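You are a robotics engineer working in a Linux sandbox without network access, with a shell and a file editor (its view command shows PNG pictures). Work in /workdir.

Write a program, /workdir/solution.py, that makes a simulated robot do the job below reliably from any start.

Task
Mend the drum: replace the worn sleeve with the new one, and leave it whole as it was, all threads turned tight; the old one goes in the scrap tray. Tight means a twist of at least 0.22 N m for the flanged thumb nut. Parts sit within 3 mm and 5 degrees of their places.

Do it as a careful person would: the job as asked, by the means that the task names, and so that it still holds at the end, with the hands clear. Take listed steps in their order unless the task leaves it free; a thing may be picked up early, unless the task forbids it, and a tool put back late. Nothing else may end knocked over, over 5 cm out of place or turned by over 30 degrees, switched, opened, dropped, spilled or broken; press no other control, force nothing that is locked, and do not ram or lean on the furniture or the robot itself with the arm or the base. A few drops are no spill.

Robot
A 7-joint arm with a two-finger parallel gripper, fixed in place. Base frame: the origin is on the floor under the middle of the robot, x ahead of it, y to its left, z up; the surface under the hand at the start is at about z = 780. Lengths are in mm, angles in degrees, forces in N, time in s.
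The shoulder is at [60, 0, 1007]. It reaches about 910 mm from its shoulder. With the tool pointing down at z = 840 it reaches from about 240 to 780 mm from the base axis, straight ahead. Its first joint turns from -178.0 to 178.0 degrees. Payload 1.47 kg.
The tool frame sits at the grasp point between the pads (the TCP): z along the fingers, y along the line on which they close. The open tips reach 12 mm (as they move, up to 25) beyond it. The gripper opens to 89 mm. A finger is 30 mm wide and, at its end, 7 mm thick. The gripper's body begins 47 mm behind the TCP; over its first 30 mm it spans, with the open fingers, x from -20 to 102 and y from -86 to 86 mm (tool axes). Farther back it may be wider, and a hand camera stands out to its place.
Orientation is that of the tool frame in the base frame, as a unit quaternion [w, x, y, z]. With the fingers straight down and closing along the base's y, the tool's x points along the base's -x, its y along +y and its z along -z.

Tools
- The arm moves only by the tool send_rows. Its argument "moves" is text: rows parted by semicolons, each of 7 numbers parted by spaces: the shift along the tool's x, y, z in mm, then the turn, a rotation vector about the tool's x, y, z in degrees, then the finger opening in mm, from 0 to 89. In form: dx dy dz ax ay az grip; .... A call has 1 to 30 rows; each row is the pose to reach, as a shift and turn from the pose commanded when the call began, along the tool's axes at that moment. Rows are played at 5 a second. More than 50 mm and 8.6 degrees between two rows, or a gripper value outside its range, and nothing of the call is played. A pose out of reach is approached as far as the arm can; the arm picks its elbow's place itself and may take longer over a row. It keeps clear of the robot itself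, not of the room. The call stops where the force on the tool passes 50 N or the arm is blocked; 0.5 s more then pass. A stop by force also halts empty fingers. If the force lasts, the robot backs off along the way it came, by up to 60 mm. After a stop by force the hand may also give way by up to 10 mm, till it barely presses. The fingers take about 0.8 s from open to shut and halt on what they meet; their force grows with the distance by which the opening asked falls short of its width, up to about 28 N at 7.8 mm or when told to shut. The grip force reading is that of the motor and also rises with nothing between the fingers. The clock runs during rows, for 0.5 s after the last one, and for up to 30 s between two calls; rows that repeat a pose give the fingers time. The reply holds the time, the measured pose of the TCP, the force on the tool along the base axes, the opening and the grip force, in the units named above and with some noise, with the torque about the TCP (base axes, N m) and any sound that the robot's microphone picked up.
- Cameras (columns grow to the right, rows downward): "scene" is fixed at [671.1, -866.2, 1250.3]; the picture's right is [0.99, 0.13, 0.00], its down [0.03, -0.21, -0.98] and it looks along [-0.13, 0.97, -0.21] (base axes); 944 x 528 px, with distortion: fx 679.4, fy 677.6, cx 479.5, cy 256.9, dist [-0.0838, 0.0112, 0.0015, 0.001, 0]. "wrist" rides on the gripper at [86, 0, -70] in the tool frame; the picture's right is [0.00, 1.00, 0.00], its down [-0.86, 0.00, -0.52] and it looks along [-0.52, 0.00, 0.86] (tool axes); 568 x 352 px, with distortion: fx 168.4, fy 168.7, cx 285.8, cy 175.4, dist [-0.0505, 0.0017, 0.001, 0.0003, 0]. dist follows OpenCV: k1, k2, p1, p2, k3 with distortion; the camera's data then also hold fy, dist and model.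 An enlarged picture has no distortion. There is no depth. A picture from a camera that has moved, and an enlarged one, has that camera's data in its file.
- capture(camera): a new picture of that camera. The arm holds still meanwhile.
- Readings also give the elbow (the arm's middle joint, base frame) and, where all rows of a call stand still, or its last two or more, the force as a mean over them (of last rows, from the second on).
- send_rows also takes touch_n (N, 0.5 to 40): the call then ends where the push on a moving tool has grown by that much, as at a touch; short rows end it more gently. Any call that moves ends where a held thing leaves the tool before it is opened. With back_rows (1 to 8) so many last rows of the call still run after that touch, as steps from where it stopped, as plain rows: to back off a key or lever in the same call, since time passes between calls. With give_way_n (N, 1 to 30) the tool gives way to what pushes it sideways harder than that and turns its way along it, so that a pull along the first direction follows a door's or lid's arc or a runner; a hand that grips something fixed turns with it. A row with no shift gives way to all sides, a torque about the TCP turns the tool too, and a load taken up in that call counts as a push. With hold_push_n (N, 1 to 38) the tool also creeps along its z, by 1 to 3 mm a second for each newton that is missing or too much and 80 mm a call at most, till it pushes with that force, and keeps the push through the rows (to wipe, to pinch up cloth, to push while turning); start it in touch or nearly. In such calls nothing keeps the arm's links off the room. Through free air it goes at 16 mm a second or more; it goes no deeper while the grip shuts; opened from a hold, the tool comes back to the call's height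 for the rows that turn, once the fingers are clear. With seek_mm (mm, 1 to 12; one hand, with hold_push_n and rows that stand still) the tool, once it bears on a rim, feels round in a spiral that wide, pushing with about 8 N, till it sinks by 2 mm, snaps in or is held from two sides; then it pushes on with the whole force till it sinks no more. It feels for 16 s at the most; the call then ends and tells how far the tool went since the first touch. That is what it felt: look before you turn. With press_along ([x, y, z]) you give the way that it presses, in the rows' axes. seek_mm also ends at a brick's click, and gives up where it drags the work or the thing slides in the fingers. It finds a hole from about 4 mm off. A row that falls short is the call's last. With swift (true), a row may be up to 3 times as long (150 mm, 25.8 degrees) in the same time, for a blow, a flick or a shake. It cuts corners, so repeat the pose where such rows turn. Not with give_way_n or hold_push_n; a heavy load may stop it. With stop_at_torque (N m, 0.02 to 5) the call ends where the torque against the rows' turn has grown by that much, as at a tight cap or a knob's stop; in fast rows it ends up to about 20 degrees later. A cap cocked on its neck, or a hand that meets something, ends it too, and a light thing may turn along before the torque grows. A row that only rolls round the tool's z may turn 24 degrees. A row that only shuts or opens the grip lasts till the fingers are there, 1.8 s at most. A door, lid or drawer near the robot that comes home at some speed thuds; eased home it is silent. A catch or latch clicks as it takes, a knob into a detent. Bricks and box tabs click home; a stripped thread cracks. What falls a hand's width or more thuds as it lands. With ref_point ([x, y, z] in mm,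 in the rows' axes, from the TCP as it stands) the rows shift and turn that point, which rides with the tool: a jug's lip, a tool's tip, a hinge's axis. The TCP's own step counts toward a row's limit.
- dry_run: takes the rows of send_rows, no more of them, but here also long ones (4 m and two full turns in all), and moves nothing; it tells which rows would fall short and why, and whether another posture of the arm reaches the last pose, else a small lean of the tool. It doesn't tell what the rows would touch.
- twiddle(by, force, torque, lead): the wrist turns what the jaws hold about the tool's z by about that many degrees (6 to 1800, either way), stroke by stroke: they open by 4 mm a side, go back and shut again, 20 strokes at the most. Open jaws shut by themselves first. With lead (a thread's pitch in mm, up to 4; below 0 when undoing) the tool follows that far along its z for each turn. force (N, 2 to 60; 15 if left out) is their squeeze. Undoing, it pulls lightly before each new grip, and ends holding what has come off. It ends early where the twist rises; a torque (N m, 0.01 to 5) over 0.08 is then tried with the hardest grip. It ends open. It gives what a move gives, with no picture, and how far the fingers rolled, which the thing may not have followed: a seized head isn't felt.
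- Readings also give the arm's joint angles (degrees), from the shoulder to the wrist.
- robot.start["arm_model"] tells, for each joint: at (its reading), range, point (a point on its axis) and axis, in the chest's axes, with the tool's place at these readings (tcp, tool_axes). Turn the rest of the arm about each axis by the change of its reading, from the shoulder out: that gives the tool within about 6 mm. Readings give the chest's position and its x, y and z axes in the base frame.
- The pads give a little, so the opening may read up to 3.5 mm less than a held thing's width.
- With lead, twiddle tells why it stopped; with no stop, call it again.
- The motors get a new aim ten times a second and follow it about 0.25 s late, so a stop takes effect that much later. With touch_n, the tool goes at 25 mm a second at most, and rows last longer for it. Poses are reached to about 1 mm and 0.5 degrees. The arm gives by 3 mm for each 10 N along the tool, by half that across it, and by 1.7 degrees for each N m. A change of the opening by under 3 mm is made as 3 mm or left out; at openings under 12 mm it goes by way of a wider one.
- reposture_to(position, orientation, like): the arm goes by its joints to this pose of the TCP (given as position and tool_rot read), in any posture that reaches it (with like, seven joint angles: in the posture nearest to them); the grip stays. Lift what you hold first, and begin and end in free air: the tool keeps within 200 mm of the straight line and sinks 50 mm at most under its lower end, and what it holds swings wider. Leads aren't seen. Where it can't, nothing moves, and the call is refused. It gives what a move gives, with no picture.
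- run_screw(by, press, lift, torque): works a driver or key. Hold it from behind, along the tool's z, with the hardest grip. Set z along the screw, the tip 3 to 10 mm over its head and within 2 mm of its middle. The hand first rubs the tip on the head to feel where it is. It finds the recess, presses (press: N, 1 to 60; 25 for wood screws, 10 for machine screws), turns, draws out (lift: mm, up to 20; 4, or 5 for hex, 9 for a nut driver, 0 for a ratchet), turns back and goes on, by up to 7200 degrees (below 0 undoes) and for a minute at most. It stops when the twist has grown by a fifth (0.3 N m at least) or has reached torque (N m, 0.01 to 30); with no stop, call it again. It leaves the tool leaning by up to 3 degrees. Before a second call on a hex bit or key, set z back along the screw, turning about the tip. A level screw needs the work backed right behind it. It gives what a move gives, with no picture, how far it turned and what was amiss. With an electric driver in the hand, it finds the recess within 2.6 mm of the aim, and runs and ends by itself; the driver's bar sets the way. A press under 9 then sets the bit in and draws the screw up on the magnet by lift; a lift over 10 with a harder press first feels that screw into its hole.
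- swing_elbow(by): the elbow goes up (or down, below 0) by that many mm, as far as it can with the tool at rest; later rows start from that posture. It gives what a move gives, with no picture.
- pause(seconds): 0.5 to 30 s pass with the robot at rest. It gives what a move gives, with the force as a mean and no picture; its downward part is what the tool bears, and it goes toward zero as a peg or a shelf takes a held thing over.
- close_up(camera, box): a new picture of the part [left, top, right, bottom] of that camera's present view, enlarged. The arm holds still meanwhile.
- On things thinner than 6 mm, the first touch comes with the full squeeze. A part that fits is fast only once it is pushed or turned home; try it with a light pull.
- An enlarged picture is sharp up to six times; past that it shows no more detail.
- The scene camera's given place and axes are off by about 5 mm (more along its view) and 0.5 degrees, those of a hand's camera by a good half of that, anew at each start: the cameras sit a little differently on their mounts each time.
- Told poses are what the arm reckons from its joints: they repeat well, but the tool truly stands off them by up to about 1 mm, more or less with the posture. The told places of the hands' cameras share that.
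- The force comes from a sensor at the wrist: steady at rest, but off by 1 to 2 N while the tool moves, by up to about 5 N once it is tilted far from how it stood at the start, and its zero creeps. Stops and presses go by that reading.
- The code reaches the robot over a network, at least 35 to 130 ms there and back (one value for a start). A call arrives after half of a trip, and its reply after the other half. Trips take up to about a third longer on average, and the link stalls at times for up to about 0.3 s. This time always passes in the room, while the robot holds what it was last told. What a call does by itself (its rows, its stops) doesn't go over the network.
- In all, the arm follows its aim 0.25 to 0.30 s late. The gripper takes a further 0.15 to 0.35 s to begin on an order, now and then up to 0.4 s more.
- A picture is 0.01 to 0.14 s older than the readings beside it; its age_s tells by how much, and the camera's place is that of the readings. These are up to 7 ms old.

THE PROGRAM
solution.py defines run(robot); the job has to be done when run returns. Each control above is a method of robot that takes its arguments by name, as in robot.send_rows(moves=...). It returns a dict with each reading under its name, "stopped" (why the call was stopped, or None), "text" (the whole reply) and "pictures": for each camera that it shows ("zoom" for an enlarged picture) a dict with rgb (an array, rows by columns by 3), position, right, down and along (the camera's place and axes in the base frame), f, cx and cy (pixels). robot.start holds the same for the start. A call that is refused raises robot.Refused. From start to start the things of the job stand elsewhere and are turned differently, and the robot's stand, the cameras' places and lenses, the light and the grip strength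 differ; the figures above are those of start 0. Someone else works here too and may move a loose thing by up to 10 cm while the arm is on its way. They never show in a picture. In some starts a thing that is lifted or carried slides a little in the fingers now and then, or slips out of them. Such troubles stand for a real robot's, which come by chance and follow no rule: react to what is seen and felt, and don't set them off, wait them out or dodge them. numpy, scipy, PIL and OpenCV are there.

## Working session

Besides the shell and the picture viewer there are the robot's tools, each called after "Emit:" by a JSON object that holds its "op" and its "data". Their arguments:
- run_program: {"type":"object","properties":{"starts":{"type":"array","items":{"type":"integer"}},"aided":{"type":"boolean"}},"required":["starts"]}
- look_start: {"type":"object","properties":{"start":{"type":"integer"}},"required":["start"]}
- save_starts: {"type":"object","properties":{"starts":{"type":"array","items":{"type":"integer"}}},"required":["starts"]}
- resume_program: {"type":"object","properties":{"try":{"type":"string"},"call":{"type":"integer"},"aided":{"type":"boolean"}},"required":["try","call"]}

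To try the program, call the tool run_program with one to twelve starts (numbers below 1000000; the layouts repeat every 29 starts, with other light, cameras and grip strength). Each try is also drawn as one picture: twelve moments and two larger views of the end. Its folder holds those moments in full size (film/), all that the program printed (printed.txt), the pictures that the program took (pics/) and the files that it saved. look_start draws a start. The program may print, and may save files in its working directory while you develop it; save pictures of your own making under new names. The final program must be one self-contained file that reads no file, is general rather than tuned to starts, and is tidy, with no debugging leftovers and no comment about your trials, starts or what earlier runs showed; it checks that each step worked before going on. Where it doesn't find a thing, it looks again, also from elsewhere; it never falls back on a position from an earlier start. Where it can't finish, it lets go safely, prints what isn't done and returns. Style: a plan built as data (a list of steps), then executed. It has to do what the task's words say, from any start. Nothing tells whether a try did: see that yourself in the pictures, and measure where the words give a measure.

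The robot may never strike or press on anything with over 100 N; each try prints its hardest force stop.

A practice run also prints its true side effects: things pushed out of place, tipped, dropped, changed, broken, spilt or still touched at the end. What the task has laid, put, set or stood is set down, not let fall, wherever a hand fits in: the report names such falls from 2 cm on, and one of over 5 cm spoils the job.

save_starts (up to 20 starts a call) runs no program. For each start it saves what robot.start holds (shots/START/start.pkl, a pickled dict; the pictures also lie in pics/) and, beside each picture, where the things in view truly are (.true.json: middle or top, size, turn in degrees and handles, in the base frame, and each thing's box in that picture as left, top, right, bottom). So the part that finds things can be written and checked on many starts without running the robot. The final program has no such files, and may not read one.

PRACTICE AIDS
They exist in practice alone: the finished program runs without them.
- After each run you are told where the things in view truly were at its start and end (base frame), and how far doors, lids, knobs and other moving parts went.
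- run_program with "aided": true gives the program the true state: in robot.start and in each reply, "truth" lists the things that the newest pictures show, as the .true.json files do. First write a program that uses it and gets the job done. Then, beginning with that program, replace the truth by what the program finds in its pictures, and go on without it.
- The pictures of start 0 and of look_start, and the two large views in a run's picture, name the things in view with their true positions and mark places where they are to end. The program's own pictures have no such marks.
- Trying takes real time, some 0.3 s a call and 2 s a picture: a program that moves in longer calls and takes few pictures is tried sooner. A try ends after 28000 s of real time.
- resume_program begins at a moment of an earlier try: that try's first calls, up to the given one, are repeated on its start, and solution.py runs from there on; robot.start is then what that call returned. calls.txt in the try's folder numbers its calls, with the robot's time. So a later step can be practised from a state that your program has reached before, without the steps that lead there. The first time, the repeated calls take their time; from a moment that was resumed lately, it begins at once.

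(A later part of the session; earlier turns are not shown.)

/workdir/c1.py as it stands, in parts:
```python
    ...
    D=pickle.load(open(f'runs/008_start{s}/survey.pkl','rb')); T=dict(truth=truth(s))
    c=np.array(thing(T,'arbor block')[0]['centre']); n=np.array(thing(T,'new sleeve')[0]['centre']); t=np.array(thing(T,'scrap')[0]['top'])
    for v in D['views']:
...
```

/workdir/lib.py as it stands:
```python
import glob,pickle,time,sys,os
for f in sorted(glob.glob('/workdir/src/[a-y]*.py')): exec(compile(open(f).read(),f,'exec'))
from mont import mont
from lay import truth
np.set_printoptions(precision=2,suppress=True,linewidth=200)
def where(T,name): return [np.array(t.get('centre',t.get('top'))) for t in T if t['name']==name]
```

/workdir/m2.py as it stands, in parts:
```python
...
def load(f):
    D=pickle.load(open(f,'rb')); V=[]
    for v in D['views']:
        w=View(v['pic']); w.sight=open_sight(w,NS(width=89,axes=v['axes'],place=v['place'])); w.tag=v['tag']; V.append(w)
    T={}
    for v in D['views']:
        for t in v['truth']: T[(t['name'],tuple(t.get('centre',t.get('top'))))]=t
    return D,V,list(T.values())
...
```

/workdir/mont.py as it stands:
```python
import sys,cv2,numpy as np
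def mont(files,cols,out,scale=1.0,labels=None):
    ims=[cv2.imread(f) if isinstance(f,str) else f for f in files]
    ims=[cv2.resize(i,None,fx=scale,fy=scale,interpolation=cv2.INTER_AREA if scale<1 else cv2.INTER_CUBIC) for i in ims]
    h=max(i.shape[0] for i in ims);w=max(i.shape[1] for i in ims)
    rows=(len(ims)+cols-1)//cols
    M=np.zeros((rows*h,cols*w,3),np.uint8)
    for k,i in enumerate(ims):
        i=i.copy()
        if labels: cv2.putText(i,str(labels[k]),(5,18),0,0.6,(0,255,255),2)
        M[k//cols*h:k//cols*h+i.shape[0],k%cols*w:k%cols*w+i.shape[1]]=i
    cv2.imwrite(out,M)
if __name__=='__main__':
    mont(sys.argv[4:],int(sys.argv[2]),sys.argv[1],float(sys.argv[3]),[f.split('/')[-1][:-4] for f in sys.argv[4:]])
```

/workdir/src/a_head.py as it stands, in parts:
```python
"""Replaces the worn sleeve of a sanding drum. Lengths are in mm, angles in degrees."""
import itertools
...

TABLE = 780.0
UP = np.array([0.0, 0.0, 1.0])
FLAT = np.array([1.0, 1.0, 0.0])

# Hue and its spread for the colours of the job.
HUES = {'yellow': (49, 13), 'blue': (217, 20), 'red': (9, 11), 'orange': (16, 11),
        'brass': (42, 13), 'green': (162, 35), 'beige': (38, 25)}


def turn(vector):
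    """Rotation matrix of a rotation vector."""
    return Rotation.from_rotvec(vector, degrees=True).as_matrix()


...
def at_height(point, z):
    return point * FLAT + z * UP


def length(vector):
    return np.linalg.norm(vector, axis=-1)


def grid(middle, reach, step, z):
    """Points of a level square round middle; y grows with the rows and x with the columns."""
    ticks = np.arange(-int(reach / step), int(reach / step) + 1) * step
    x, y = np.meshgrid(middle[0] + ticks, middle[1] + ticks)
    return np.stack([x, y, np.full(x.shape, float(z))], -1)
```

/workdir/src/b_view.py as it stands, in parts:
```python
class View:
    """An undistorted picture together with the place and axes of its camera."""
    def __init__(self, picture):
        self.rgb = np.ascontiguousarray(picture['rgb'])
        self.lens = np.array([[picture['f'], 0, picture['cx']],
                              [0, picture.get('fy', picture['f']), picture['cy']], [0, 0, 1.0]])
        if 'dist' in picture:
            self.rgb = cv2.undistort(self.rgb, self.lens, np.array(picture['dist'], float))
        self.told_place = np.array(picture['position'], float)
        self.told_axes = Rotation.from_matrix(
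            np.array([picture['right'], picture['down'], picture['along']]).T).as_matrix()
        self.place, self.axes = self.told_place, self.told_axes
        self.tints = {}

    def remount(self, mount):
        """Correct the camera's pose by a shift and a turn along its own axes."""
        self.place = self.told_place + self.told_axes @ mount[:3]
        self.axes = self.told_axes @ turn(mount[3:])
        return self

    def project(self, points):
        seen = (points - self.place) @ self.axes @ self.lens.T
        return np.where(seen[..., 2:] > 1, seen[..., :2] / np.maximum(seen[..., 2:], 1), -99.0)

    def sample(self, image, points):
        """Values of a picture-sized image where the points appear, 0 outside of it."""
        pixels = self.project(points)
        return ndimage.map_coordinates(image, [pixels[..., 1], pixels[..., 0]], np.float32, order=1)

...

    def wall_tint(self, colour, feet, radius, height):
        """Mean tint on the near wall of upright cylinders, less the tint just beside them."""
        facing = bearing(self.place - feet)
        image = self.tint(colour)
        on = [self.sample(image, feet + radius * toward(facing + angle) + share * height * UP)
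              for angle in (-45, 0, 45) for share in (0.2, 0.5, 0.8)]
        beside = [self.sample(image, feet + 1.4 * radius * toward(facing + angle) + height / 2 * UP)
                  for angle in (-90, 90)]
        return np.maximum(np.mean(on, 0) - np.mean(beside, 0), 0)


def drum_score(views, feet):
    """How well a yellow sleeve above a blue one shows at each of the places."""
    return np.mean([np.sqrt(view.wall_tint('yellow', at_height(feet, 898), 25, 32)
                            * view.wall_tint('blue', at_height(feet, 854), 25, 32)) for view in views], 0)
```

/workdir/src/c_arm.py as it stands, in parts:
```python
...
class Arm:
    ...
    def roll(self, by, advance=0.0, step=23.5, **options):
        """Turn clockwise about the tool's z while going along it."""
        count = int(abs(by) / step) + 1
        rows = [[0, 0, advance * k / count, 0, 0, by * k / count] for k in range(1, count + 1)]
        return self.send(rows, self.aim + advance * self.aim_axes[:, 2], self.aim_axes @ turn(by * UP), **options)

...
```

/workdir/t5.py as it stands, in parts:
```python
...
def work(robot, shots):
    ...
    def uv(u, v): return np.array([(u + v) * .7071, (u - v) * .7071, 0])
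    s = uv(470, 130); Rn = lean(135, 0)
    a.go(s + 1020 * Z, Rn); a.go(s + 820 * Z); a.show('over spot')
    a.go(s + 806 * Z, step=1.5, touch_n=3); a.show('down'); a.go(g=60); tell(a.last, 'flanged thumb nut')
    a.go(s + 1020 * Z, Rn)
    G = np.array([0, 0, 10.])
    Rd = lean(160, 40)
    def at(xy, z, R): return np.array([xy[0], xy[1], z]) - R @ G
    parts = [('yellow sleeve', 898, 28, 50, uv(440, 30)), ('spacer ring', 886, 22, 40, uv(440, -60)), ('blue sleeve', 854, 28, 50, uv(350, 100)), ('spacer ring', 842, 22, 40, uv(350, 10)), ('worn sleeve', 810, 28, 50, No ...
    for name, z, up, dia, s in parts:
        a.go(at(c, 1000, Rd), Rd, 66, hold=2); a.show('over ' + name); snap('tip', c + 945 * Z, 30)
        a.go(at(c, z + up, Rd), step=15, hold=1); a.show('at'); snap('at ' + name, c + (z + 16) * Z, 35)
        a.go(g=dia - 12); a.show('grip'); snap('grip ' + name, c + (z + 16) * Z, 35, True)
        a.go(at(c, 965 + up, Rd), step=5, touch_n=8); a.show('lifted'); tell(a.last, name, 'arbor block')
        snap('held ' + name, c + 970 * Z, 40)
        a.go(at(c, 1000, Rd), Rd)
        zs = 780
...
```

View /workdir/v/a.png

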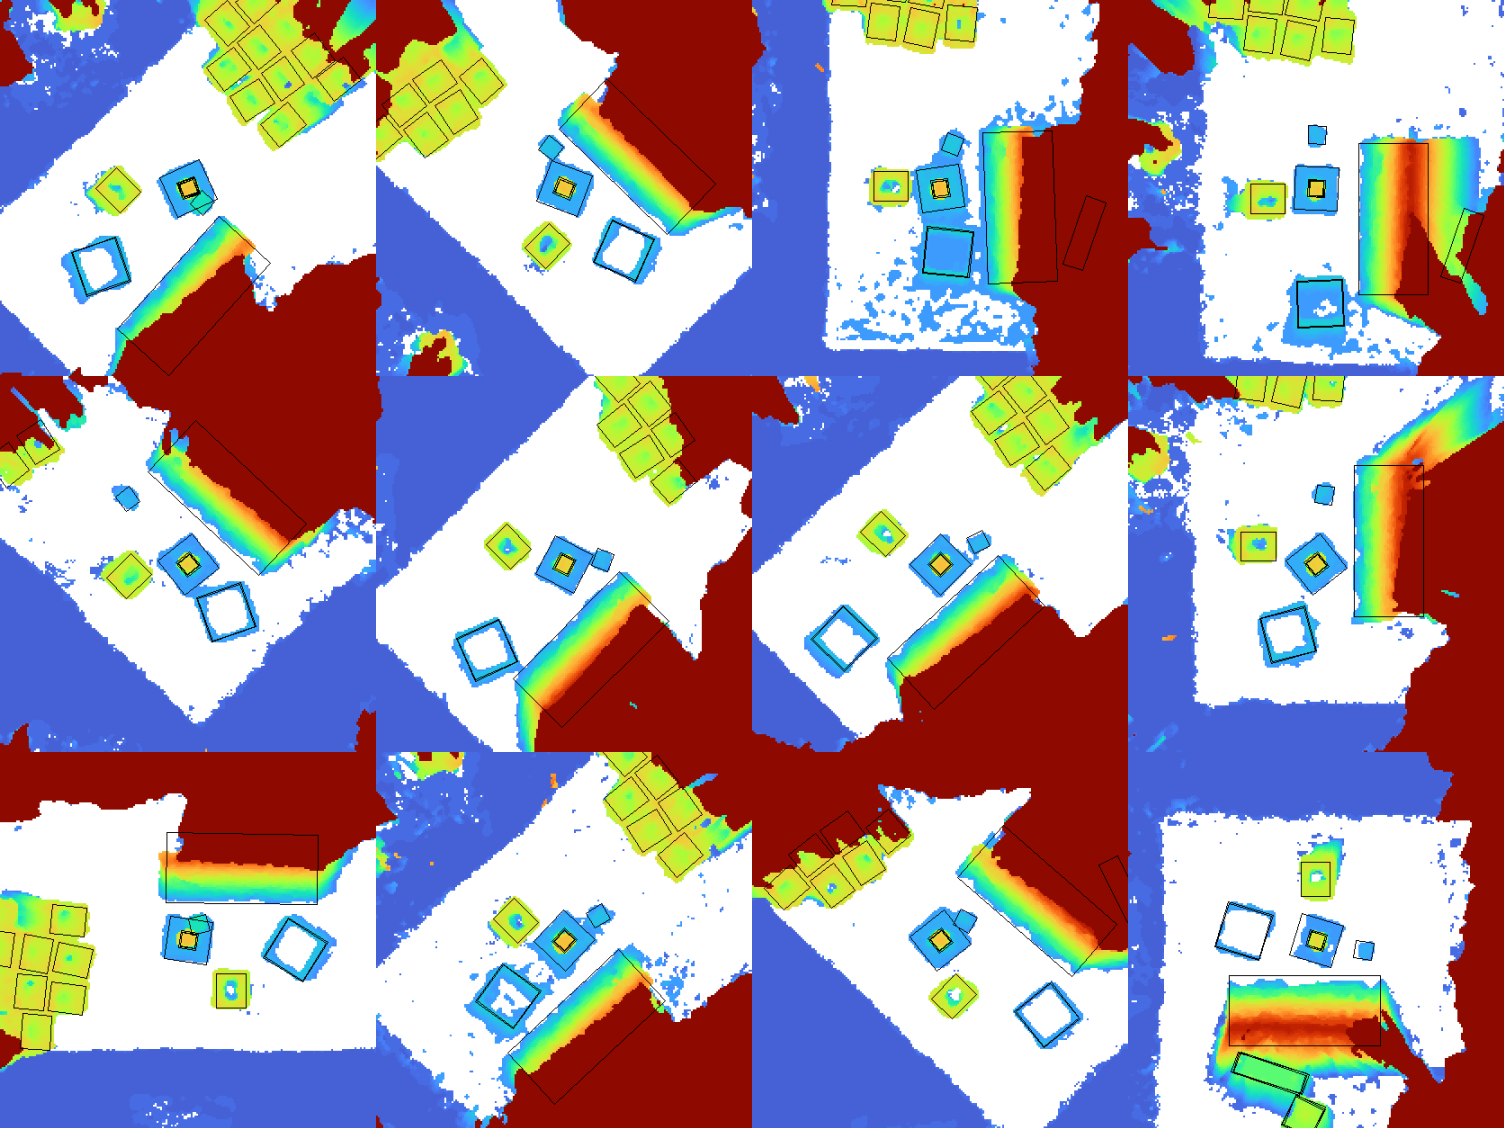

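```bash
cd /workdir; cat > src/e_parts.py <<'E'
@dataclass(eq=False)
class Part:
    """A round part. Its steps are (radius, bottom, top); foot and axis tell where it is."""
    name: str
    colour: str | None
    steps: tuple
    bore: float
    hold: float
    tilt: float = 40.0
    foot: np.ndarray = None
    axis: np.ndarray = None

    @property
    def radius(self):
        return self.steps[-1][0]

    @property
    def height(self):
        return self.steps[-1][2]

    @property
    def middle(self):
        return self.foot + self.height / 2 * self.axis


def make_parts():
    sleeve = dict(steps=((24.7, 0, 32),), bore=7.0, hold=28)
    ring = dict(steps=((19.6, 0, 12),), bore=7.0, hold=22)
    parts = [Part('worn sleeve', 'beige', **sleeve), Part('lower ring', None, **ring),
             Part('blue sleeve', 'blue', **sleeve), Part('upper ring', None, **ring),
             Part('yellow sleeve', 'yellow', **sleeve),
             Part('nut', 'brass', ((20.7, 0, 3), (17.2, 8, 20)), bore=4.0, hold=21, tilt=0),
             Part('new sleeve', 'red', **sleeve)]
    return {part.name: part for part in parts}


def outline(part, feet, axes, eye):
    """Points and directions of a part's edges for many poses, and which of them face the eye."""
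    feet, axes = feet[:, None], np.broadcast_to(axes, feet.shape)[:, None]
    level = np.sum((eye - feet) * axes, -1, keepdims=True)
    out = eye - feet - level * axes
    away = np.maximum(length(out)[..., None], 1e-6)
    near = out / away
    side = np.cross(axes, near)
    points, directions, shown = [], [], []

    def circle(radius, z, count, face_shown, wall=True):
        angle = np.linspace(0, 2 * np.pi, count, endpoint=False)[:, None]
        points.append(feet + z * axes + radius * (np.cos(angle) * near + np.sin(angle) * side))
        directions.append((np.cos(angle) * side - np.sin(angle) * near) * 2 * np.pi * radius / count)
        shown.append(face_shown | (wall & (np.cos(angle) * away > radius)))

    for radius, bottom, top in part.steps:
        circle(radius, top, 36, (level > top) & (top == part.height))
        circle(radius, bottom, 36, (level < bottom) & (bottom == 0))
        cosine = np.minimum(radius / away, 1)
        for sign in (-1, 1):
            rim = feet + radius * (cosine * near + sign * np.sqrt(1 - cosine ** 2) * side)
            points.append(rim + np.linspace(bottom, top, 7)[1:-1, None] * axes)
            directions.append(np.broadcast_to(axes * (top - bottom) / 5, points[-1].shape))
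            shown.append(np.repeat(cosine < 1, 5, 1))
    circle(part.bore, np.where(level > 0, part.height, 0), 16, (level > part.height) | (level < 0), wall=False)
    return np.concatenate(points, 1), np.concatenate(directions, 1), np.concatenate(shown, 1)[..., 0]


def edge_score(view, part, feet, axes, slack, power=1.0):
    """How well the picture's edges follow the part's outline, for many poses: up to 1 with power 1."""
    pixels_per_mm = view.lens[0, 0] / max(np.median((feet - view.place) @ view.axes[:, 2]), 50)
    field = view.edges(round(max(slack * pixels_per_mm, 0.6), 1), power)
    axes, scores = np.broadcast_to(axes, feet.shape), []
    for first in range(0, len(feet), 2000):
        points, directions, shown = outline(part, feet[first:first + 2000], axes[first:first + 2000], view.place)
        pixels = view.project(points)
        run = (view.project(points + directions) - pixels) @ [1, 1j]
        found = ndimage.map_coordinates(field, [pixels[..., 1], pixels[..., 0]], order=1)
        weight = shown * np.abs(run) + 1e-9
        scores.append(np.sum(-np.real(found * np.conj(run / (np.abs(run) + 1e-9)) ** 2) * weight, 1) / weight.sum(1))
    return np.concatenate(scores)


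def locate(view, part, guess, reach):
    """Foot of an upright part within reach of the guess, and how sure that is, from 0 to 1."""
    feet = grid(guess, reach, 2.0, guess[2]).reshape(-1, 3)
    foot = feet[edge_score(view, part, feet, UP, 0.7).argmax()]
    for span, step in ((2.0, 0.5), (0.5, 0.1)):
        feet = grid(foot, span, step, foot[2]).reshape(-1, 3)
        foot = feet[edge_score(view, part, feet, UP, 0.6, 0.7).argmax()]
    return foot, edge_score(view, part, foot[None], UP, 0.5)[0]
E
python3 - <<'E'
s=open('/workdir/src/b_view.py').read()
s=s.replace("        self.tints = {}\n","        self.tints, self.fields = {}, {}\n")
s=s.replace('''    def wall_tint(''','''    def edges(self, blur, power):
        """Edge field: complex numbers at twice the angle of the colour gradient."""
        if (blur, power) not in self.fields:
            shade = np.sqrt(self.rgb.astype(np.float32) + 10)
            dx, dy = (ndimage.gaussian_filter(shade, (1, 1, 0), order) for order in ((0, 1, 0), (1, 0, 0)))
            energy = ndimage.gaussian_filter((dx ** 2 + dy ** 2).sum(-1), blur)
            field = ndimage.gaussian_filter(((dx + 1j * dy) ** 2).sum(-1), blur)
            self.fields[blur, power] = field / (energy + 2 * np.percentile(energy, 25) + 0.004) ** power
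        return self.fields[blur, power]

    def wall_tint(''')
open('/workdir/src/b_view.py','w').write(s)
E
cat > e1.py <<'E'
from lib import *
P=make_parts()
def overlay(v,part,foot,axis=UP,im=None):
    im=v.rgb[...,::-1].copy() if im is None else im
    p,d,s=outline(part,foot[None],axis,v.place)
    for q in v.project(p[s]): cv2.circle(im,np.round(q*8).astype(int).tolist(),10,(255,0,255),-1,cv2.LINE_AA,3)
    return im
def calibrate(obs,c):
    def res(x):
        return np.concatenate([(v.remount(x[2:]).project(np.array([x[0],x[1],z]))-px)*length(v.place-[*c[:2],z])/v.lens[0,0]/0.3 for v,px,z in obs]+[x[2:5]/3,x[5:]/0.3])
    r=optimize.least_squares(res,[*c[:2],0,0,0,0,0,0],loss='soft_l1')
    return r.x,res(r.x)[:-6].reshape(-1,2)*0.3
if __name__=='__main__':
  ims=[]
  for f in sorted(glob.glob('runs/00[89]_*/survey.pkl')):
    D=pickle.load(open(f,'rb')); c=where(D['start']['truth'],'arbor block')[0]
    V=[View(v['pic']) for v in D['views'] if v['tag'] in('high','cal','lean')]
    o=[]
    for n,z in (('nut',930),('yellow sleeve',898)):
        obs=[];sc=[]
        for v in V:
            v.remount(np.zeros(6))
            ft,s=locate(v,P[n],at_height(c,z),14); sc.append(s); top=ft+P[n].height*UP*.7
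            obs.append((v,v.project(top),top[2]))
            if 'start3/' in f: ims.append(overlay(v,P[n],ft)[:,130:440])
        x,r=calibrate(obs,c); o.append(x)
        print(f[5:16],n[:3],x[:2]-c[:2],x[2:],'res %.2f'%np.abs(r).max(),'score %.2f'%min(sc))
  mont(ims,5,'v/a.jpg')
E
time python3 e1.py
```

```text
008_start0/ nut [0.21 0.13] [ 1.54 -6.51 16.05 -4.73  0.05 -0.37] res 0.56 score 0.52
008_start0/ yel [ 0.26 -0.08] [ 2.09  4.64  2.29  0.05 -0.01 -0.09] res 0.10 score 0.63
008_start1/ nut [0.05 0.02] [ 1.4  -0.83 -2.44  0.33 -0.13  0.07] res 0.23 score 0.55
008_start1/ yel [-0.14 -0.11] [ 1.84 -1.67 -2.36  0.06 -0.22  0.05] res 0.25 score 0.65
008_start10 nut [-1.12 -0.48] [ 3.36  1.34 -6.7   0.03  0.36  0.11] res 2.69 score 0.52
008_start10 yel [-1.33  0.01] [ 3.98  1.01 -1.44  0.1   0.2   0.05] res 0.10 score 0.66
008_start11 nut [ 0.61 -0.69] [-1.4   1.95 -1.52 -0.24  0.04  0.24] res 0.29 score 0.56
008_start11 yel [ 0.48 -0.5 ] [-1.56  2.14  0.31 -0.19  0.04  0.23] res 0.23 score 0.67
008_start2/ nut [-0.26 -1.04] [ -2.92   6.62 -22.2    0.07   0.47   0.06] res 1.28 score 0.50
008_start2/ yel [-0.46 -0.07] [-0.54  2.84 -3.38 -0.15 -0.11  0.1 ] res 0.27 score 0.68
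008_start3/ nut [2.25 3.76] [-1.92  0.39  6.11 -2.48  0.04 -0.08] res 6.87 score 0.52
008_start3/ yel [ 0.45 -0.13] [ 0.22  2.16 -0.57 -0.5  -0.1   0.12] res 0.36 score 0.68
008_start4/ nut [-0.48  0.23] [ 1.39  3.64  1.93  0.4   0.   -0.29] res 0.77 score 0.49
008_start4/ yel [-0.17  0.02] [ 1.86  2.01 -2.7  -0.07 -0.07  0.11] res 0.15 score 0.68
008_start5/ nut [ 1.54 -0.35] [ -0.81   9.15 -14.41   0.67   0.67  -0.08] res 4.18 score 0.55
008_start5/ yel [ 0.57 -0.27] [ 1.18  2.51 -3.9  -0.4   0.07  0.02] res 0.12 score 0.68
008_start6/ nut [ 0.17 -0.93] [ 0.02  2.61 -1.25 -0.28 -0.01  0.28] res 0.28 score 0.54
008_start6/ yel [ 0.19 -0.64] [ 0.11  3.35  0.64 -0.11 -0.02  0.21] res 0.19 score 0.65
008_start7/ nut [-0.25 -0.92] [ -0.24   3.86 -28.03  -0.52   0.41  -0.06] res 9.73 score 0.52
008_start7/ yel [0.8  0.23] [ 0.25  1.53 -3.61  0.02  0.12 -0.02] res 0.07 score 0.66
008_start8/ nut [ 1.22 -0.82] [2.73 0.8  0.92 0.29 0.09 0.08] res 0.14 score 0.60
008_start8/ yel [ 1.36 -0.85] [2.49 0.64 0.89 0.19 0.14 0.11] res 0.09 score 0.67
008_start9/ nut [-0.7   0.07] [-1.21  6.13  1.19  0.34  0.52 -0.09] res 4.17 score 0.52
008_start9/ yel [-0.49 -0.02] [-0.1   3.71 -2.83 -0.34  0.23  0.04] res 0.12 score 0.66
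009_start12 nut [ 0.31 -0.18] [ 2.08  0.12 -3.11 -0.04  0.01  0.04] res 0.19 score 0.52
009_start12 yel [0.75 0.67] [ 1.84  0.15 -1.22 -0.01  0.07 -0.03] res 0.20 score 0.68
009_start13 nut [0.85 0.34] [-1.21  1.43  0.34 -0.02 -0.09  0.06] res 0.22 score 0.53
009_start13 yel [0.91 0.39] [-1.26  1.65  1.28 -0.02 -0.08  0.04] res 0.14 score 0.66
009_start14 nut [-0.06  1.47] [ 1.43 -0.98  5.23  0.06 -0.05  0.12] res 0.26 score 0.46
009_start14 yel [0.14 1.85] [ 0.82 -0.64  4.38  0.05  0.04 -0.02] res 0.46 score 0.59
009_start15 nut [-0.72  1.24] [ 0.87  0.45 -0.17 -0.02 -0.04  0.07] res 0.14 score 0.48
009_start15 yel [-0.69  1.3 ] [ 0.97  0.53  0.95 -0.   -0.02  0.05] res 0.08 score 0.65
009_start16 nut [ 4.19 -4.41] [ -1.99   7.33 -28.28   0.11   0.07   0.01] res 6.86 score 0.47
009_start16 yel [ 1.23 -0.19] [ 0.31  1.73 -6.75 -0.01 -0.17  0.55] res 0.53 score 0.60
009_start17 nut [ 0.26 -0.39] [ 0.59  0.41 -5.42 -0.08 -0.    0.  ] res 12.92 score 0.57
009_start17 yel [-0.14 -0.48] [ 0.36  0.15 -3.8  -0.05  0.07 -0.06] res 0.19 score 0.67
009_start18 nut [0.63 0.04] [-0.6   3.62  0.92 -0.1  -0.02  0.01] res 3.11 score 0.53
009_start18 yel [-0.12  0.42] [-1.45  2.75 -1.89 -0.09  0.03 -0.1 ] res 0.19 score 0.64
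009_start19 nut [5.7  0.31] [ 0.13  2.56 -3.3  -0.07  0.03 -0.17] res 7.09 score 0.49
009_start19 yel [ 0.21 -0.29] [-1.42 -1.74 -2.47  0.04 -0.17  0.15] res 0.19 score 0.68
009_start20 nut [-0.83  0.52] [-1.74  2.08  0.05 -0.04 -0.09  0.07] res 0.21 score 0.52
009_start20 yel [-0.54 -0.27] [-1.8   2.37  1.24 -0.04 -0.04 -0.  ] res 0.14 score 0.67
009_start21 nut [-0.77  0.67] [ 1.45  4.98  0.14 -0.06 -0.01  0.05] res 0.15 score 0.54
009_start21 yel [-0.77  0.88] [ 1.52  5.56  2.61 -0.06 -0.06  0.12] res 0.41 score 0.65
009_start22 nut [0.73 0.25] [-0.36  0.11 -2.04 -0.23 -0.1  -0.2 ] res 0.30 score 0.59
009_start22 yel [0.37 0.64] [-0.5   0.6  -0.78 -0.12 -0.05 -0.07] res 0.15 score 0.67
009_start23 nut [-0.57 -0.9 ] [  1.07   8.95 -25.39  -0.16  -0.07   0.13] res 1.79 score 0.50
009_start23 yel [-0.36 -0.71] [ 0.02  5.2  -5.33 -0.12  0.03 -0.02] res 0.14 score 0.63
real	0m20.734s
user	0m20.686s
sys	0m0.200s
```

View /workdir/v/a.jpg

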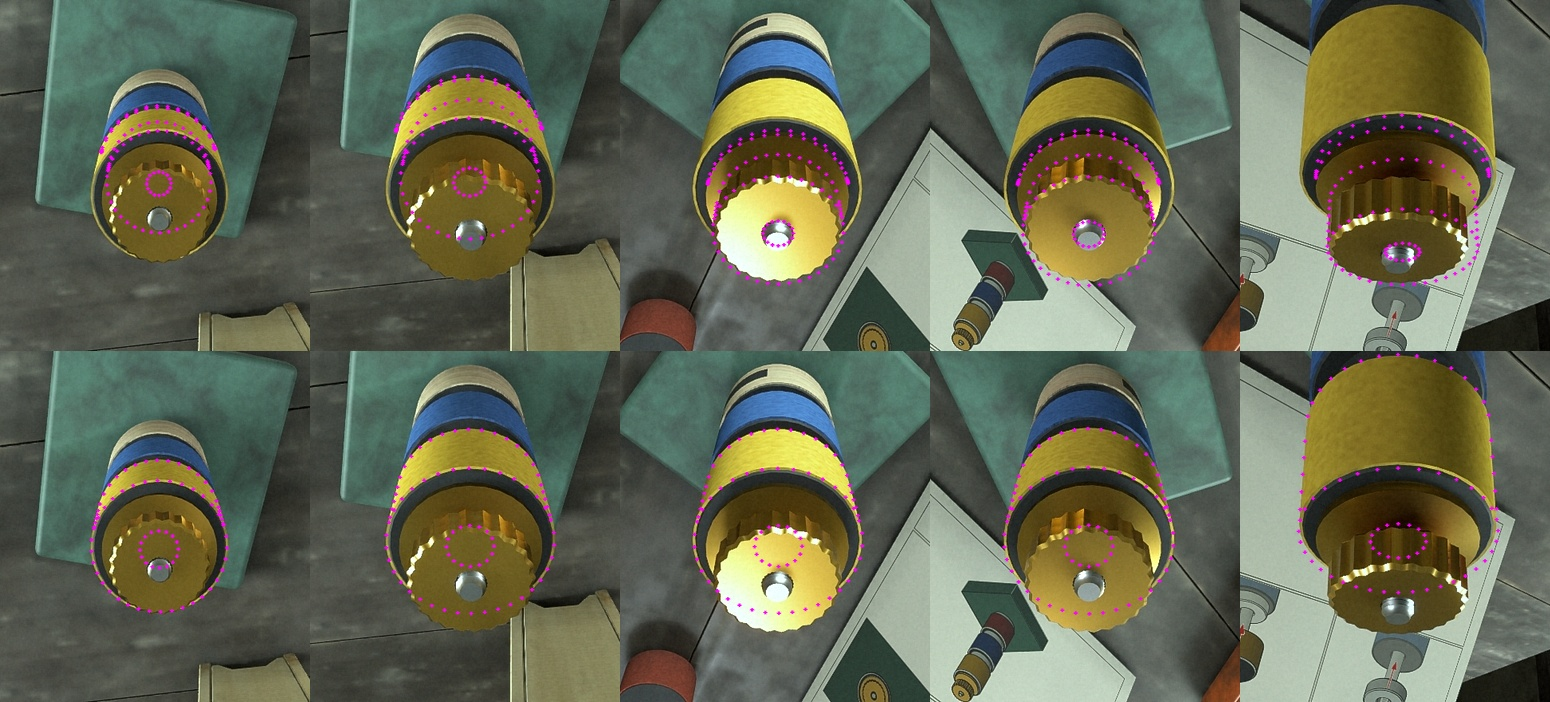

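```bash
cd /workdir; cat > e2.py <<'E'
from e1 import *
import copy
R=[]
for f in sorted(glob.glob('runs/008_*/survey.pkl')):
    D=pickle.load(open(f,'rb')); c=where(D['start']['truth'],'arbor block')[0]
    V=[View(v['pic']) for v in D['views'] if v['tag'] in('high','cal','lean')]
    Y=P['yellow sleeve']
    for it in range(3):
        obs=[]
        for v in V:
            ft,s=locate(v,Y,at_height(c,898),14); top=ft+Y.height*UP*.7; obs.append((v,v.project(top),top[2]))
        x,r=calibrate(obs,c)
    def cost(p):
        y=copy.copy(Y); y.steps=((p[8],p[9],p[10]),); y.bore=1e-3
        return -sum(edge_score(v.remount(p[2:8]),y,np.array([[p[0],p[1],898]]),UP,0.1,0.7)[0] for v in V)+0.002*np.sum((p[5:8]/.3)**2)
    p=optimize.minimize(cost,[*x,24.7,0,32],method='BFGS',options=dict(eps=0.02,maxiter=25)).x
    for v in V: v.remount(p[2:8])
    def cost2(q):
        y=copy.copy(P['nut']); y.steps=(tuple(q[:3]),tuple(q[3:])); y.bore=4
        return -sum(edge_score(v,y,np.array([[p[0],p[1],930]]),UP,0.3,0.7)[0] for v in V)
    q=optimize.minimize(cost2,[20.7,0,3,17.2,8,20],method='BFGS',options=dict(eps=0.02,maxiter=25)).x
    print(x[2:5],p[:2]-c[:2],p[2:],q); R.append([*p[2:],*q])
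print(np.median(R,0))
E
time python3 e2.py
```

```text
[2.17 4.68 4.46] [ 0.25 -0.19] [ 2.33  4.12  4.92 -0.05 -0.12  0.1  24.35 -0.56 32.08] [20.68  3.02  3.02 17.07 10.3  19.24]
[ 1.71 -1.45 -4.05] [-0.17 -0.04] [ 1.86 -1.63 -4.06 -0.16 -0.23  0.16 24.54 -0.1  32.12] [20.84  3.49  3.43 17.09 10.6  19.78]
[ 4.04  1.43 -1.09] [-1.4   0.22] [ 4.2   1.2  -1.1   0.03  0.07  0.46 24.61 -0.19 32.33] [20.91  3.03  3.08 16.85 10.   18.86]
[-1.47  2.57  1.74] [ 0.31 -0.55] [-1.33  2.25  1.65 -0.29 -0.02  0.28 24.41 -0.08 32.25] [20.79  3.29  3.38 17.05 10.62 19.61]
[-0.29  4.15 -1.85] [-0.49  0.12] [-0.14  3.78 -1.82 -0.02 -0.21  0.21 24.85 -0.11 32.29] [21.02  3.17  3.09 17.03  9.95 18.96]
[0.32 2.99 1.33] [ 0.22 -0.06] [ 0.53  2.37  1.36 -0.47 -0.24  0.45 24.62  0.02 31.92] [20.79  2.86  2.84 15.71  8.04 19.9 ]
[ 2.13  3.09 -1.58] [-0.33  0.04] [ 2.36  2.82 -1.61  0.06 -0.14  0.14 24.71 -0.1  32.13] [21.1   3.34  3.32 17.09 10.08 19.11]
[ 1.17  4.22 -1.8 ] [ 0.33 -0.34] [ 1.31  3.88 -1.95 -0.27 -0.01  0.05 24.39 -0.09 32.35] [20.67  3.41  3.48 17.01 10.78 19.74]
[0.19 3.67 2.96] [ 0.32 -0.25] [ 0.32  3.46  3.1  -0.09 -0.    0.39 24.56 -0.29 32.29] [20.68  3.13  3.24 16.99 10.32 19.65]
[ 0.65  2.89 -3.63] [0.64 0.29] [ 0.83  2.57 -3.66  0.1   0.04  0.02 24.77 -0.13 32.21] [21.03  2.82  2.82 17.06  9.72 19.08]
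[2.65 0.34 1.14] [ 1.36 -0.82] [ 2.79  0.29  1.12  0.04  0.02  0.18 24.53 -0.   32.13] [20.7   3.34  3.31 17.1  10.64 19.75]
[ 0.06  5.36 -0.1 ] [-0.52  0.07] [ 0.01  5.15 -0.19 -0.07  0.14  0.07 24.58 -0.08 32.19] [20.85  3.24  3.34 17.09 10.49 19.52]
[ 1.07  2.7  -0.64 -0.06 -0.01  0.17 24.57 -0.1  32.2  20.82  3.2   3.28 17.06 10.31 19.57]
real	0m31.335s
user	0m31.405s
sys	0m0.116s
```

```bash
cd /workdir; cat runs/008_start*/printed.txt | cut -c1-150; grep -h "stop [^N]" runs/007_start58/log.txt | sed 's/.* stop //; s/ j \[.*//' | sort | uniq -c | cut -c1-260; grep -E "^(pull|tight|screw|nut on|undo)" runs/007_start29/log.txt | sed 's/cmd \[[^]]*\]//; s/ j \[.*//' | cut -c1-130
```

```text
[0.0, -3.9, 13.4]
[9.8, 0.0, 12.4]
[43.5, 19.5, 26.4]
[43.4, 18.9, 25.0]
refused it found no way there; nothing moved
[-50.2, -17.0, -12.8]
[0.6, -0.2]
[-28.8, -11.3]
[0.9, 0.4]
refused it found no way there; nothing moved
[0.4, 5.5, -14.7]
[0.4, -1.4, 10.6]
[42.4, 23.4, 11.9]
refused it found no way there; nothing moved
[0.0, -0.3]
      1 stopped in row 10: the force on the tool changed by as much as was asked; the commanded pose now lies on the row's line, as far along as the tool got
      1 stopped in row 12: the torque grew by the amount asked; the commanded pose is now the measured one
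      2 stopped in row 14: the force on the tool changed by as much as was asked; the commanded pose now lies on the row's line, as far along as the tool got
      1 stopped in row 17: the force on the tool changed by as much as was asked; the commanded pose now lies on the row's line, as far along as the tool got
      3 stopped in row 3: the force on the tool changed by as much as was asked; the commanded pose now lies on the row's line, as far along as the tool got
      1 stopped in row 4: the force on the tool changed by as much as was asked; the commanded pose now lies on the row's line, as far along as the tool got
      4 stopped in row 6: the force on the tool changed by as much as was asked; the commanded pose now lies on the row's line, as far along as the tool got
      1 stopped in row 7: the force on the tool changed by as much as was asked; the commanded pose now lies on the row's line, as far along as the tool got
      3 stopped in row 8: the force on the tool changed by as much as was asked; the commanded pose now lies on the row's line, as far along as the tool got
      1 stopped in row 9: the force on the tool changed by as much as was asked; the commanded pose now lies on the row's line, as far along as the tool got
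undo t 16.7  pos [596.9, 297.2, 961.9] F [3.1, -2.3, 0.2] T [0.05, -0.02, -0.03] w 32.8 22.2 stop None
undo t 25.9  pos [595.4, 297.7, 962.5] F [-0.7, -4.1, 0.1] T [0.23, -0.07, -0.04] w 31.3 25.1 stop None
undo t 35.6  pos [597.3, 297.1, 963.2] F [3.2, -2.9, 0.2] T [0.05, -0.17, -0.03] w 31.3 27.1 stop None
undo t 45.1  pos [596.6, 297.3, 964.9] F [1.5, -2.5, 1.4] T [0.02, 0.04, -0.03] w 31.3 27.4 stop None
undo t 54.0  pos [596.4, 297.4, 965.4] F [2.6, -2.2, 0.4] T [-0.02, 0.06, -0.03] w 31.3 27.6 stop None
undo t 63.1  pos [596.5, 297.3, 965.7] F [2.2, -2.2, 0.2] T [0.05, 0.01, -0.03] w 31.3 27.1 stop None
undo t 72.9  pos [596.1, 297.3, 966.8] F [2.9, -2.1, 0.3] T [0.02, 0.04, -0.03] w 31.3 27.4 stop None
undo t 81.9  pos [595.9, 297.7, 968.0] F [2.0, -2.3, 1.4] T [0.0, -0.02, -0.01] w 31.3 27.5 stop None
undo t 91.0  pos [596.1, 297.7, 967.6] F [3.0, -2.2, 0.2] T [0.01, -0.02, 0.0] w 31.6 27.9 stop None
undo t 100.2  pos [595.8, 297.9, 968.7] F [2.7, -2.7, 0.2] T [-0.02, 0.0, -0.01] w 31.3 28.2 stop None
pull t 101.6  pos [595.4, 298.1, 971.3] F [3.4, -2.3, -2.5] T [0.03, -0.06, 0.0] w 31.3 27.4 stop None
nut on t 379.8  pos [595.7, 297.4, 968.6] F [0.2, -0.4, -0.1] T [0.02, 0.02, 0.0] w 31.3 28.0 stop stopped in row 16: the force on
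screw t 382.9  pos [595.6, 297.7, 967.7] F [-0.3, -0.6, -3.3] T [0.22, -0.02, 0.0] w 31.3 27.8 stop None
screw t 392.9  pos [595.5, 297.4, 967.1] F [-0.2, -0.3, -0.3] T [0.01, 0.0, -0.02] w 31.3 27.4 stop None
screw t 403.6  pos [595.6, 297.9, 965.9] F [0.0, 0.2, 0.2] T [0.02, 0.01, 0.03] w 31.3 27.2 stop None
screw t 413.4  pos [595.7, 297.6, 965.9] F [0.4, 0.4, 0.8] T [-0.04, -0.02, 0.04] w 31.3 28.1 stop None
screw t 423.4  pos [595.7, 297.6, 964.9] F [-0.1, 0.2, -0.2] T [0.02, -0.02, 0.01] w 31.3 27.7 stop None
screw t 434.0  pos [595.8, 297.9, 964.2] F [1.0, 0.0, -0.4] T [-0.1, 0.18, 0.03] w 31.3 27.6 stop None
screw t 444.1  pos [595.6, 297.7, 962.9] F [1.5, 0.4, 0.0] T [0.04, 0.04, 0.03] w 31.3 27.9 stop None
screw t 454.3  pos [595.8, 297.7, 962.3] F [-1.2, -0.1, 0.6] T [-0.09, -0.04, -0.09] w 31.3 27.7 stop stopped in row 12: the torqu
tight t 455.3  pos [595.8, 297.7, 962.3] F [0.3, 0.0, -0.2] T [0.11, -0.15, 0.16] w 31.3 28.4 stop None
tight t 456.3  pos [595.8, 297.7, 962.3] F [1.1, 0.2, -0.2] T [0.16, -0.06, 0.2] w 31.3 27.5 stop None
tight t 457.3  pos [595.8, 297.7, 962.3] F [-0.1, -0.7, -0.4] T [0.16, -0.15, 0.25] w 31.3 27.0 stop None
tight t 458.2  pos [595.9, 297.7, 962.3] F [0.5, -0.7, -0.1] T [0.06, 0.0, 0.46] w 31.3 27.5 stop None
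```

```bash
cd /workdir; python3 - <<'E'
s=open('src/a_head.py').read()
s=s.replace("TABLE = 780.0\n","""TABLE = 780.0
BLOCK_SIDE, BLOCK_TOP = 120.0, TABLE + 24
TRAY_SIDE, TRAY_FLOOR, TRAY_RIM = 130.0, TABLE + 4, TABLE + 35
SEAT, ARBOR_TIP = TABLE + 30, TABLE + 173
PITCH = 1.0
HOVER = ARBOR_TIP + 47
GRIP = np.array([0.0, 0.0, 10.0])  # The point between the pads that lies on a held part's axis.
""")
s=s.replace("'green': (162, 35)","'green': (168, 42)")
s+='''

def best_of(candidates, scores):
    index = np.unravel_index(np.argmax(scores), scores.shape)
    return candidates[index], scores[index]


class Trouble(Exception):
    """A step did not work out; it may be tried again."""
'''
open('src/a_head.py','w').write(s)
s=open('src/e_parts.py').read()
s=s.replace("(24.7, 0, 32)","(24.6, 0, 32)").replace("((20.7, 0, 3), (17.2, 8, 20))","((20.8, 0, 3.2), (17.1, 10, 19.7))")
s=s.replace("""    for radius, bottom, top in part.steps:
        circle(radius, top, 36, (level > top) & (top == part.height))""","""    for (radius, bottom, top), above in zip(part.steps, [step[0] for step in part.steps[1:]] + [0]):
        circle(radius, top, 36, (level > top) & (above < radius / 2))""")
s+='''

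def locate_in_hand(view, part, place, axes):
    """Foot and axis of the held part in tool axes, and how sure they are, from 0 to 1."""
    pose = np.zeros(4)
    for spans, counts, slack in (((12, 0, 12, 24), (17, 1, 17, 13), 0.6), ((1.5, 1, 1.5, 6), (7, 5, 7, 9), 0.4),
                                 ((0.6, 0.2, 0.6, 2), (7, 3, 7, 9), 0.3)):
        poses = pose + list(itertools.product(*(np.linspace(-s, s, n) for s, n in zip(spans, counts))))
        directions = turn(np.outer(part.tilt + poses[:, 3], [0, 1, 0])) @ -UP
        feet = GRIP + poses[:, :3] + (part.hold - part.height / 2) * turn([0, part.tilt, 0])[:, 2]
        feet -= part.height / 2 * directions
        best = edge_score(view, part, place + feet @ axes.T, directions @ axes.T, slack, 0.8).argmax()
        pose, foot, axis = poses[best], feet[best], directions[best]
    return foot, axis, edge_score(view, part, (place + axes @ foot)[None], axes @ axis, 0.4)[0]


def find_square(views, colour, side, guess, reach):
    """Middle and turn of a level square of the colour, and how clearly it stands out."""
    plane = grid(guess, reach + side, 3.0, guess[2])
    seen = sum(view.sample(view.sight, plane) for view in views)
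    tint = sum(view.sample(view.sight * view.tint(colour), plane) for view in views) / np.maximum(seen, 1)
    allowed, found = length(plane - guess) <= reach, []
    for angle in range(0, 90, 3):
        beyond = np.abs(grid([0, 0], side, 3.0, 0) @ turn(angle * UP)).max(-1) - side / 2
        inner, outer = (beyond > -12) & (beyond <= 0), (beyond > 0) & (beyond < 12)
        middle, score = best_of(plane, cv2.filter2D(tint, -1, inner / inner.sum() - outer / outer.sum()) - ~allowed)
        found.append((middle, angle, score))
    return max(found, key=lambda entry: entry[2])
'''
open('src/e_parts.py','w').write(s)
E
cat > e3.py <<'E'
from e1 import *
ims=[]
names={'yellow sleeve':'yellow sleeve','spacer ring':'upper ring','blue sleeve':'blue sleeve','worn sleeve':'worn sleeve','new sleeve':'new sleeve','nut':'nut'}
for s in (0,29,58):
    D=pickle.load(open(f'runs/007_start{s}/shots.pkl','rb')); c=np.array([596,297,0.]); Y=P['yellow sleeve']
    V=[View(d['pic']) for d in D[:3]+D[6:7]]
    for it in range(4):
        obs=[]
        for v in V:
            ft,sc=locate(v,Y,at_height(c,898),14); top=ft+Y.height*UP*.7; obs.append((v,v.project(top),top[2]))
        x,r=calibrate(obs,c)
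    print(s,x)
    for d in D:
        w,_,n=d['tag'].partition(' ')
        if n not in names: continue
        v=View(d['pic']).remount(x[2:]); part=P[names[n]]; R=Rotation.from_quat(np.roll(d['rot'],-1)).as_matrix(); p=np.array(d['pos'])
        t=min(where(d['truth'],n),key=lambda t:length((t-p)*[1,1,.3]))
        if w=='before':
            ft,sc=locate(v,part,at_height(t,780),25); print('  ',d['tag'],(ft-t)[:2],'%.2f'%sc); ax=UP
        elif w=='thread' or d['tag']=='held worn sleeve':
            ft,ax,sc=locate_in_hand(v,part,p,R); ft=p+R@ft; ax=R@ax
            print('  ',d['tag'],ft+ax*part.height/2-t,np.degrees(ax[:2]),'%.2f'%sc)
        else: continue
        if s==58: ims.append(overlay(v,part,ft,ax)[:,130:440])
mont(ims,5,'v/a.jpg')
E
time python3 e3.py
```

```text
0 [596.24 296.8    1.93   2.93   8.15  -0.16   0.01  -0.02]
   held worn sleeve [ 5.41 -3.16 -3.58] [ 1.72 -0.73] 0.90
   before new sleeve [-0.4 -0.3] 0.76
   thread new sleeve [ 4.43 -2.37 -2.15] [-0.38  0.05] 0.89
   before spacer ring [ 0.6 -0.4] 0.82
   thread spacer ring [10.32 -3.22 -6.83] [ 9.5 -3.2] 0.83
   before blue sleeve [ 0.4 -0.2] 0.83
   thread blue sleeve [ 5.81 -2.05 -3.36] [ 1.38 -0.45] 0.90
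   before spacer ring [ 0.6 -0.3] 0.82
   thread spacer ring [10.68 -3.09 -6.32] [ 9.42 -3.65] 0.83
   before yellow sleeve [ 0.5 -0.6] 0.88
   thread yellow sleeve [ 5.87 -2.96 -3.07] [ 1.37 -0.52] 0.90Traceback (most recent call last):
  File "/workdir/e3.py", line 17, in <module>
    t=min(where(d['truth'],n),key=lambda t:length((t-p)*[1,1,.3]))
ValueError: min() iterable argument is empty

real	0m3.518s
user	0m3.550s
sys	0m0.156s
```

View /workdir/v/a.jpg

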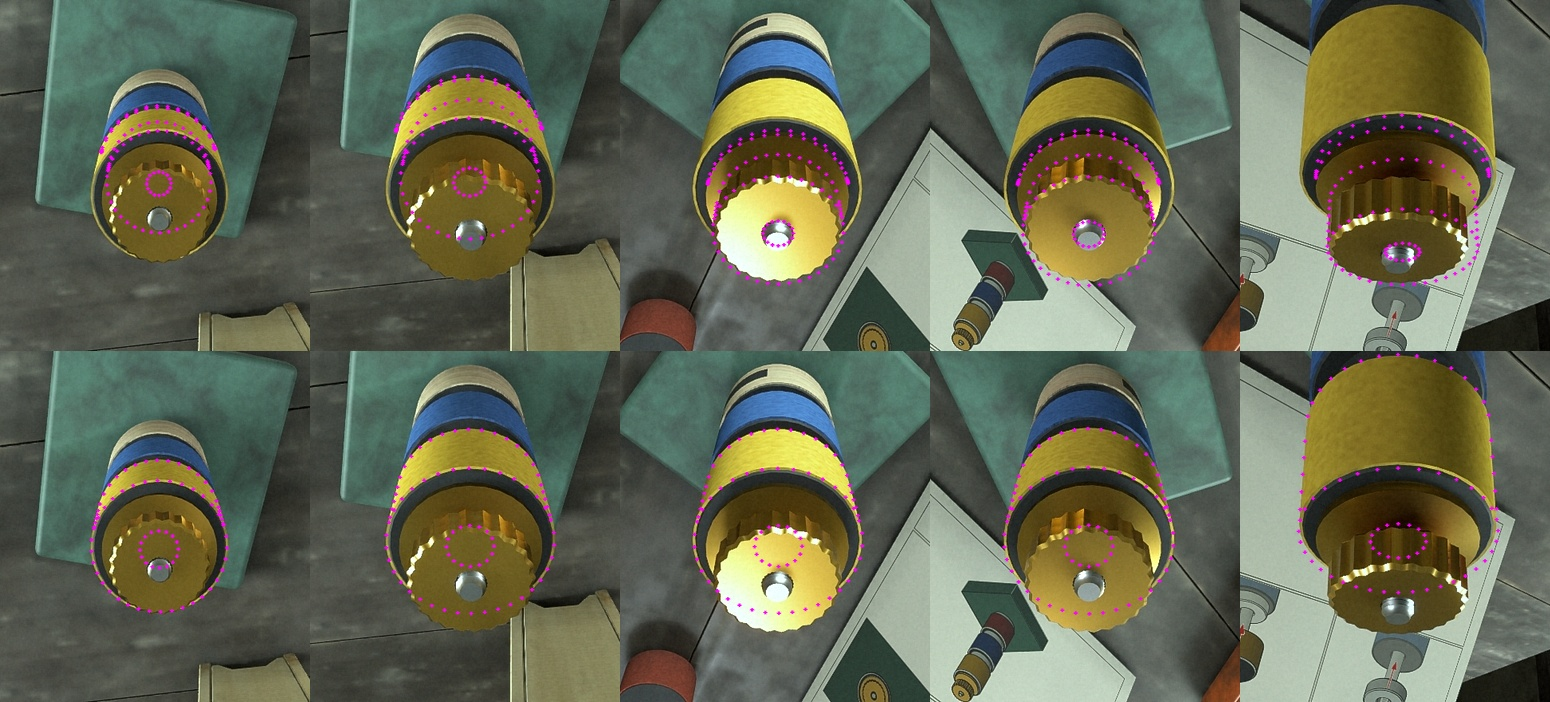

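```bash
cd /workdir; sed -i "s/t=min(where(d\['truth'\],n)/t=min(where(d['truth'],'flanged thumb nut' if n=='nut' else n)/; s/for s in (0,29,58)/for s in (0,)/; s/if s==58/if s==0/; s/    print(s,x)/    x[2:]=[2.3,4.0,3.0,-.05,-.1,.1]/" e3.py; python3 e3.py
```

```text
   held worn sleeve [ 1.4  -1.49 -1.22] [ 1.72 -0.73] 0.89
   before new sleeve [-1.  -1.8] 0.82
   thread new sleeve [ 0.43 -0.72  0.23] [-0.38  0.05] 0.88
   before spacer ring [-0.7  0.1] 0.87
   thread spacer ring [ 9.13 -3.2  -5.17] [ 9.5 -3.2] 0.84
   before blue sleeve [-1.3  0.7] 0.86
   thread blue sleeve [ 1.52 -0.35 -0.84] [ 1.38 -0.45] 0.90
   before spacer ring [-0.8  0.4] 0.88
   thread spacer ring [ 9.61 -2.71 -4.66] [ 9.42 -3.65] 0.84
   before yellow sleeve [-1.1  0.3] 0.91
   thread yellow sleeve [ 1.54 -1.16 -0.61] [ 1.37 -0.52] 0.90
   before nut [0.3 0.3] 0.65
   thread nut [-0.53  0.3   1.05] [ 3.03 -0.61] 0.62
```

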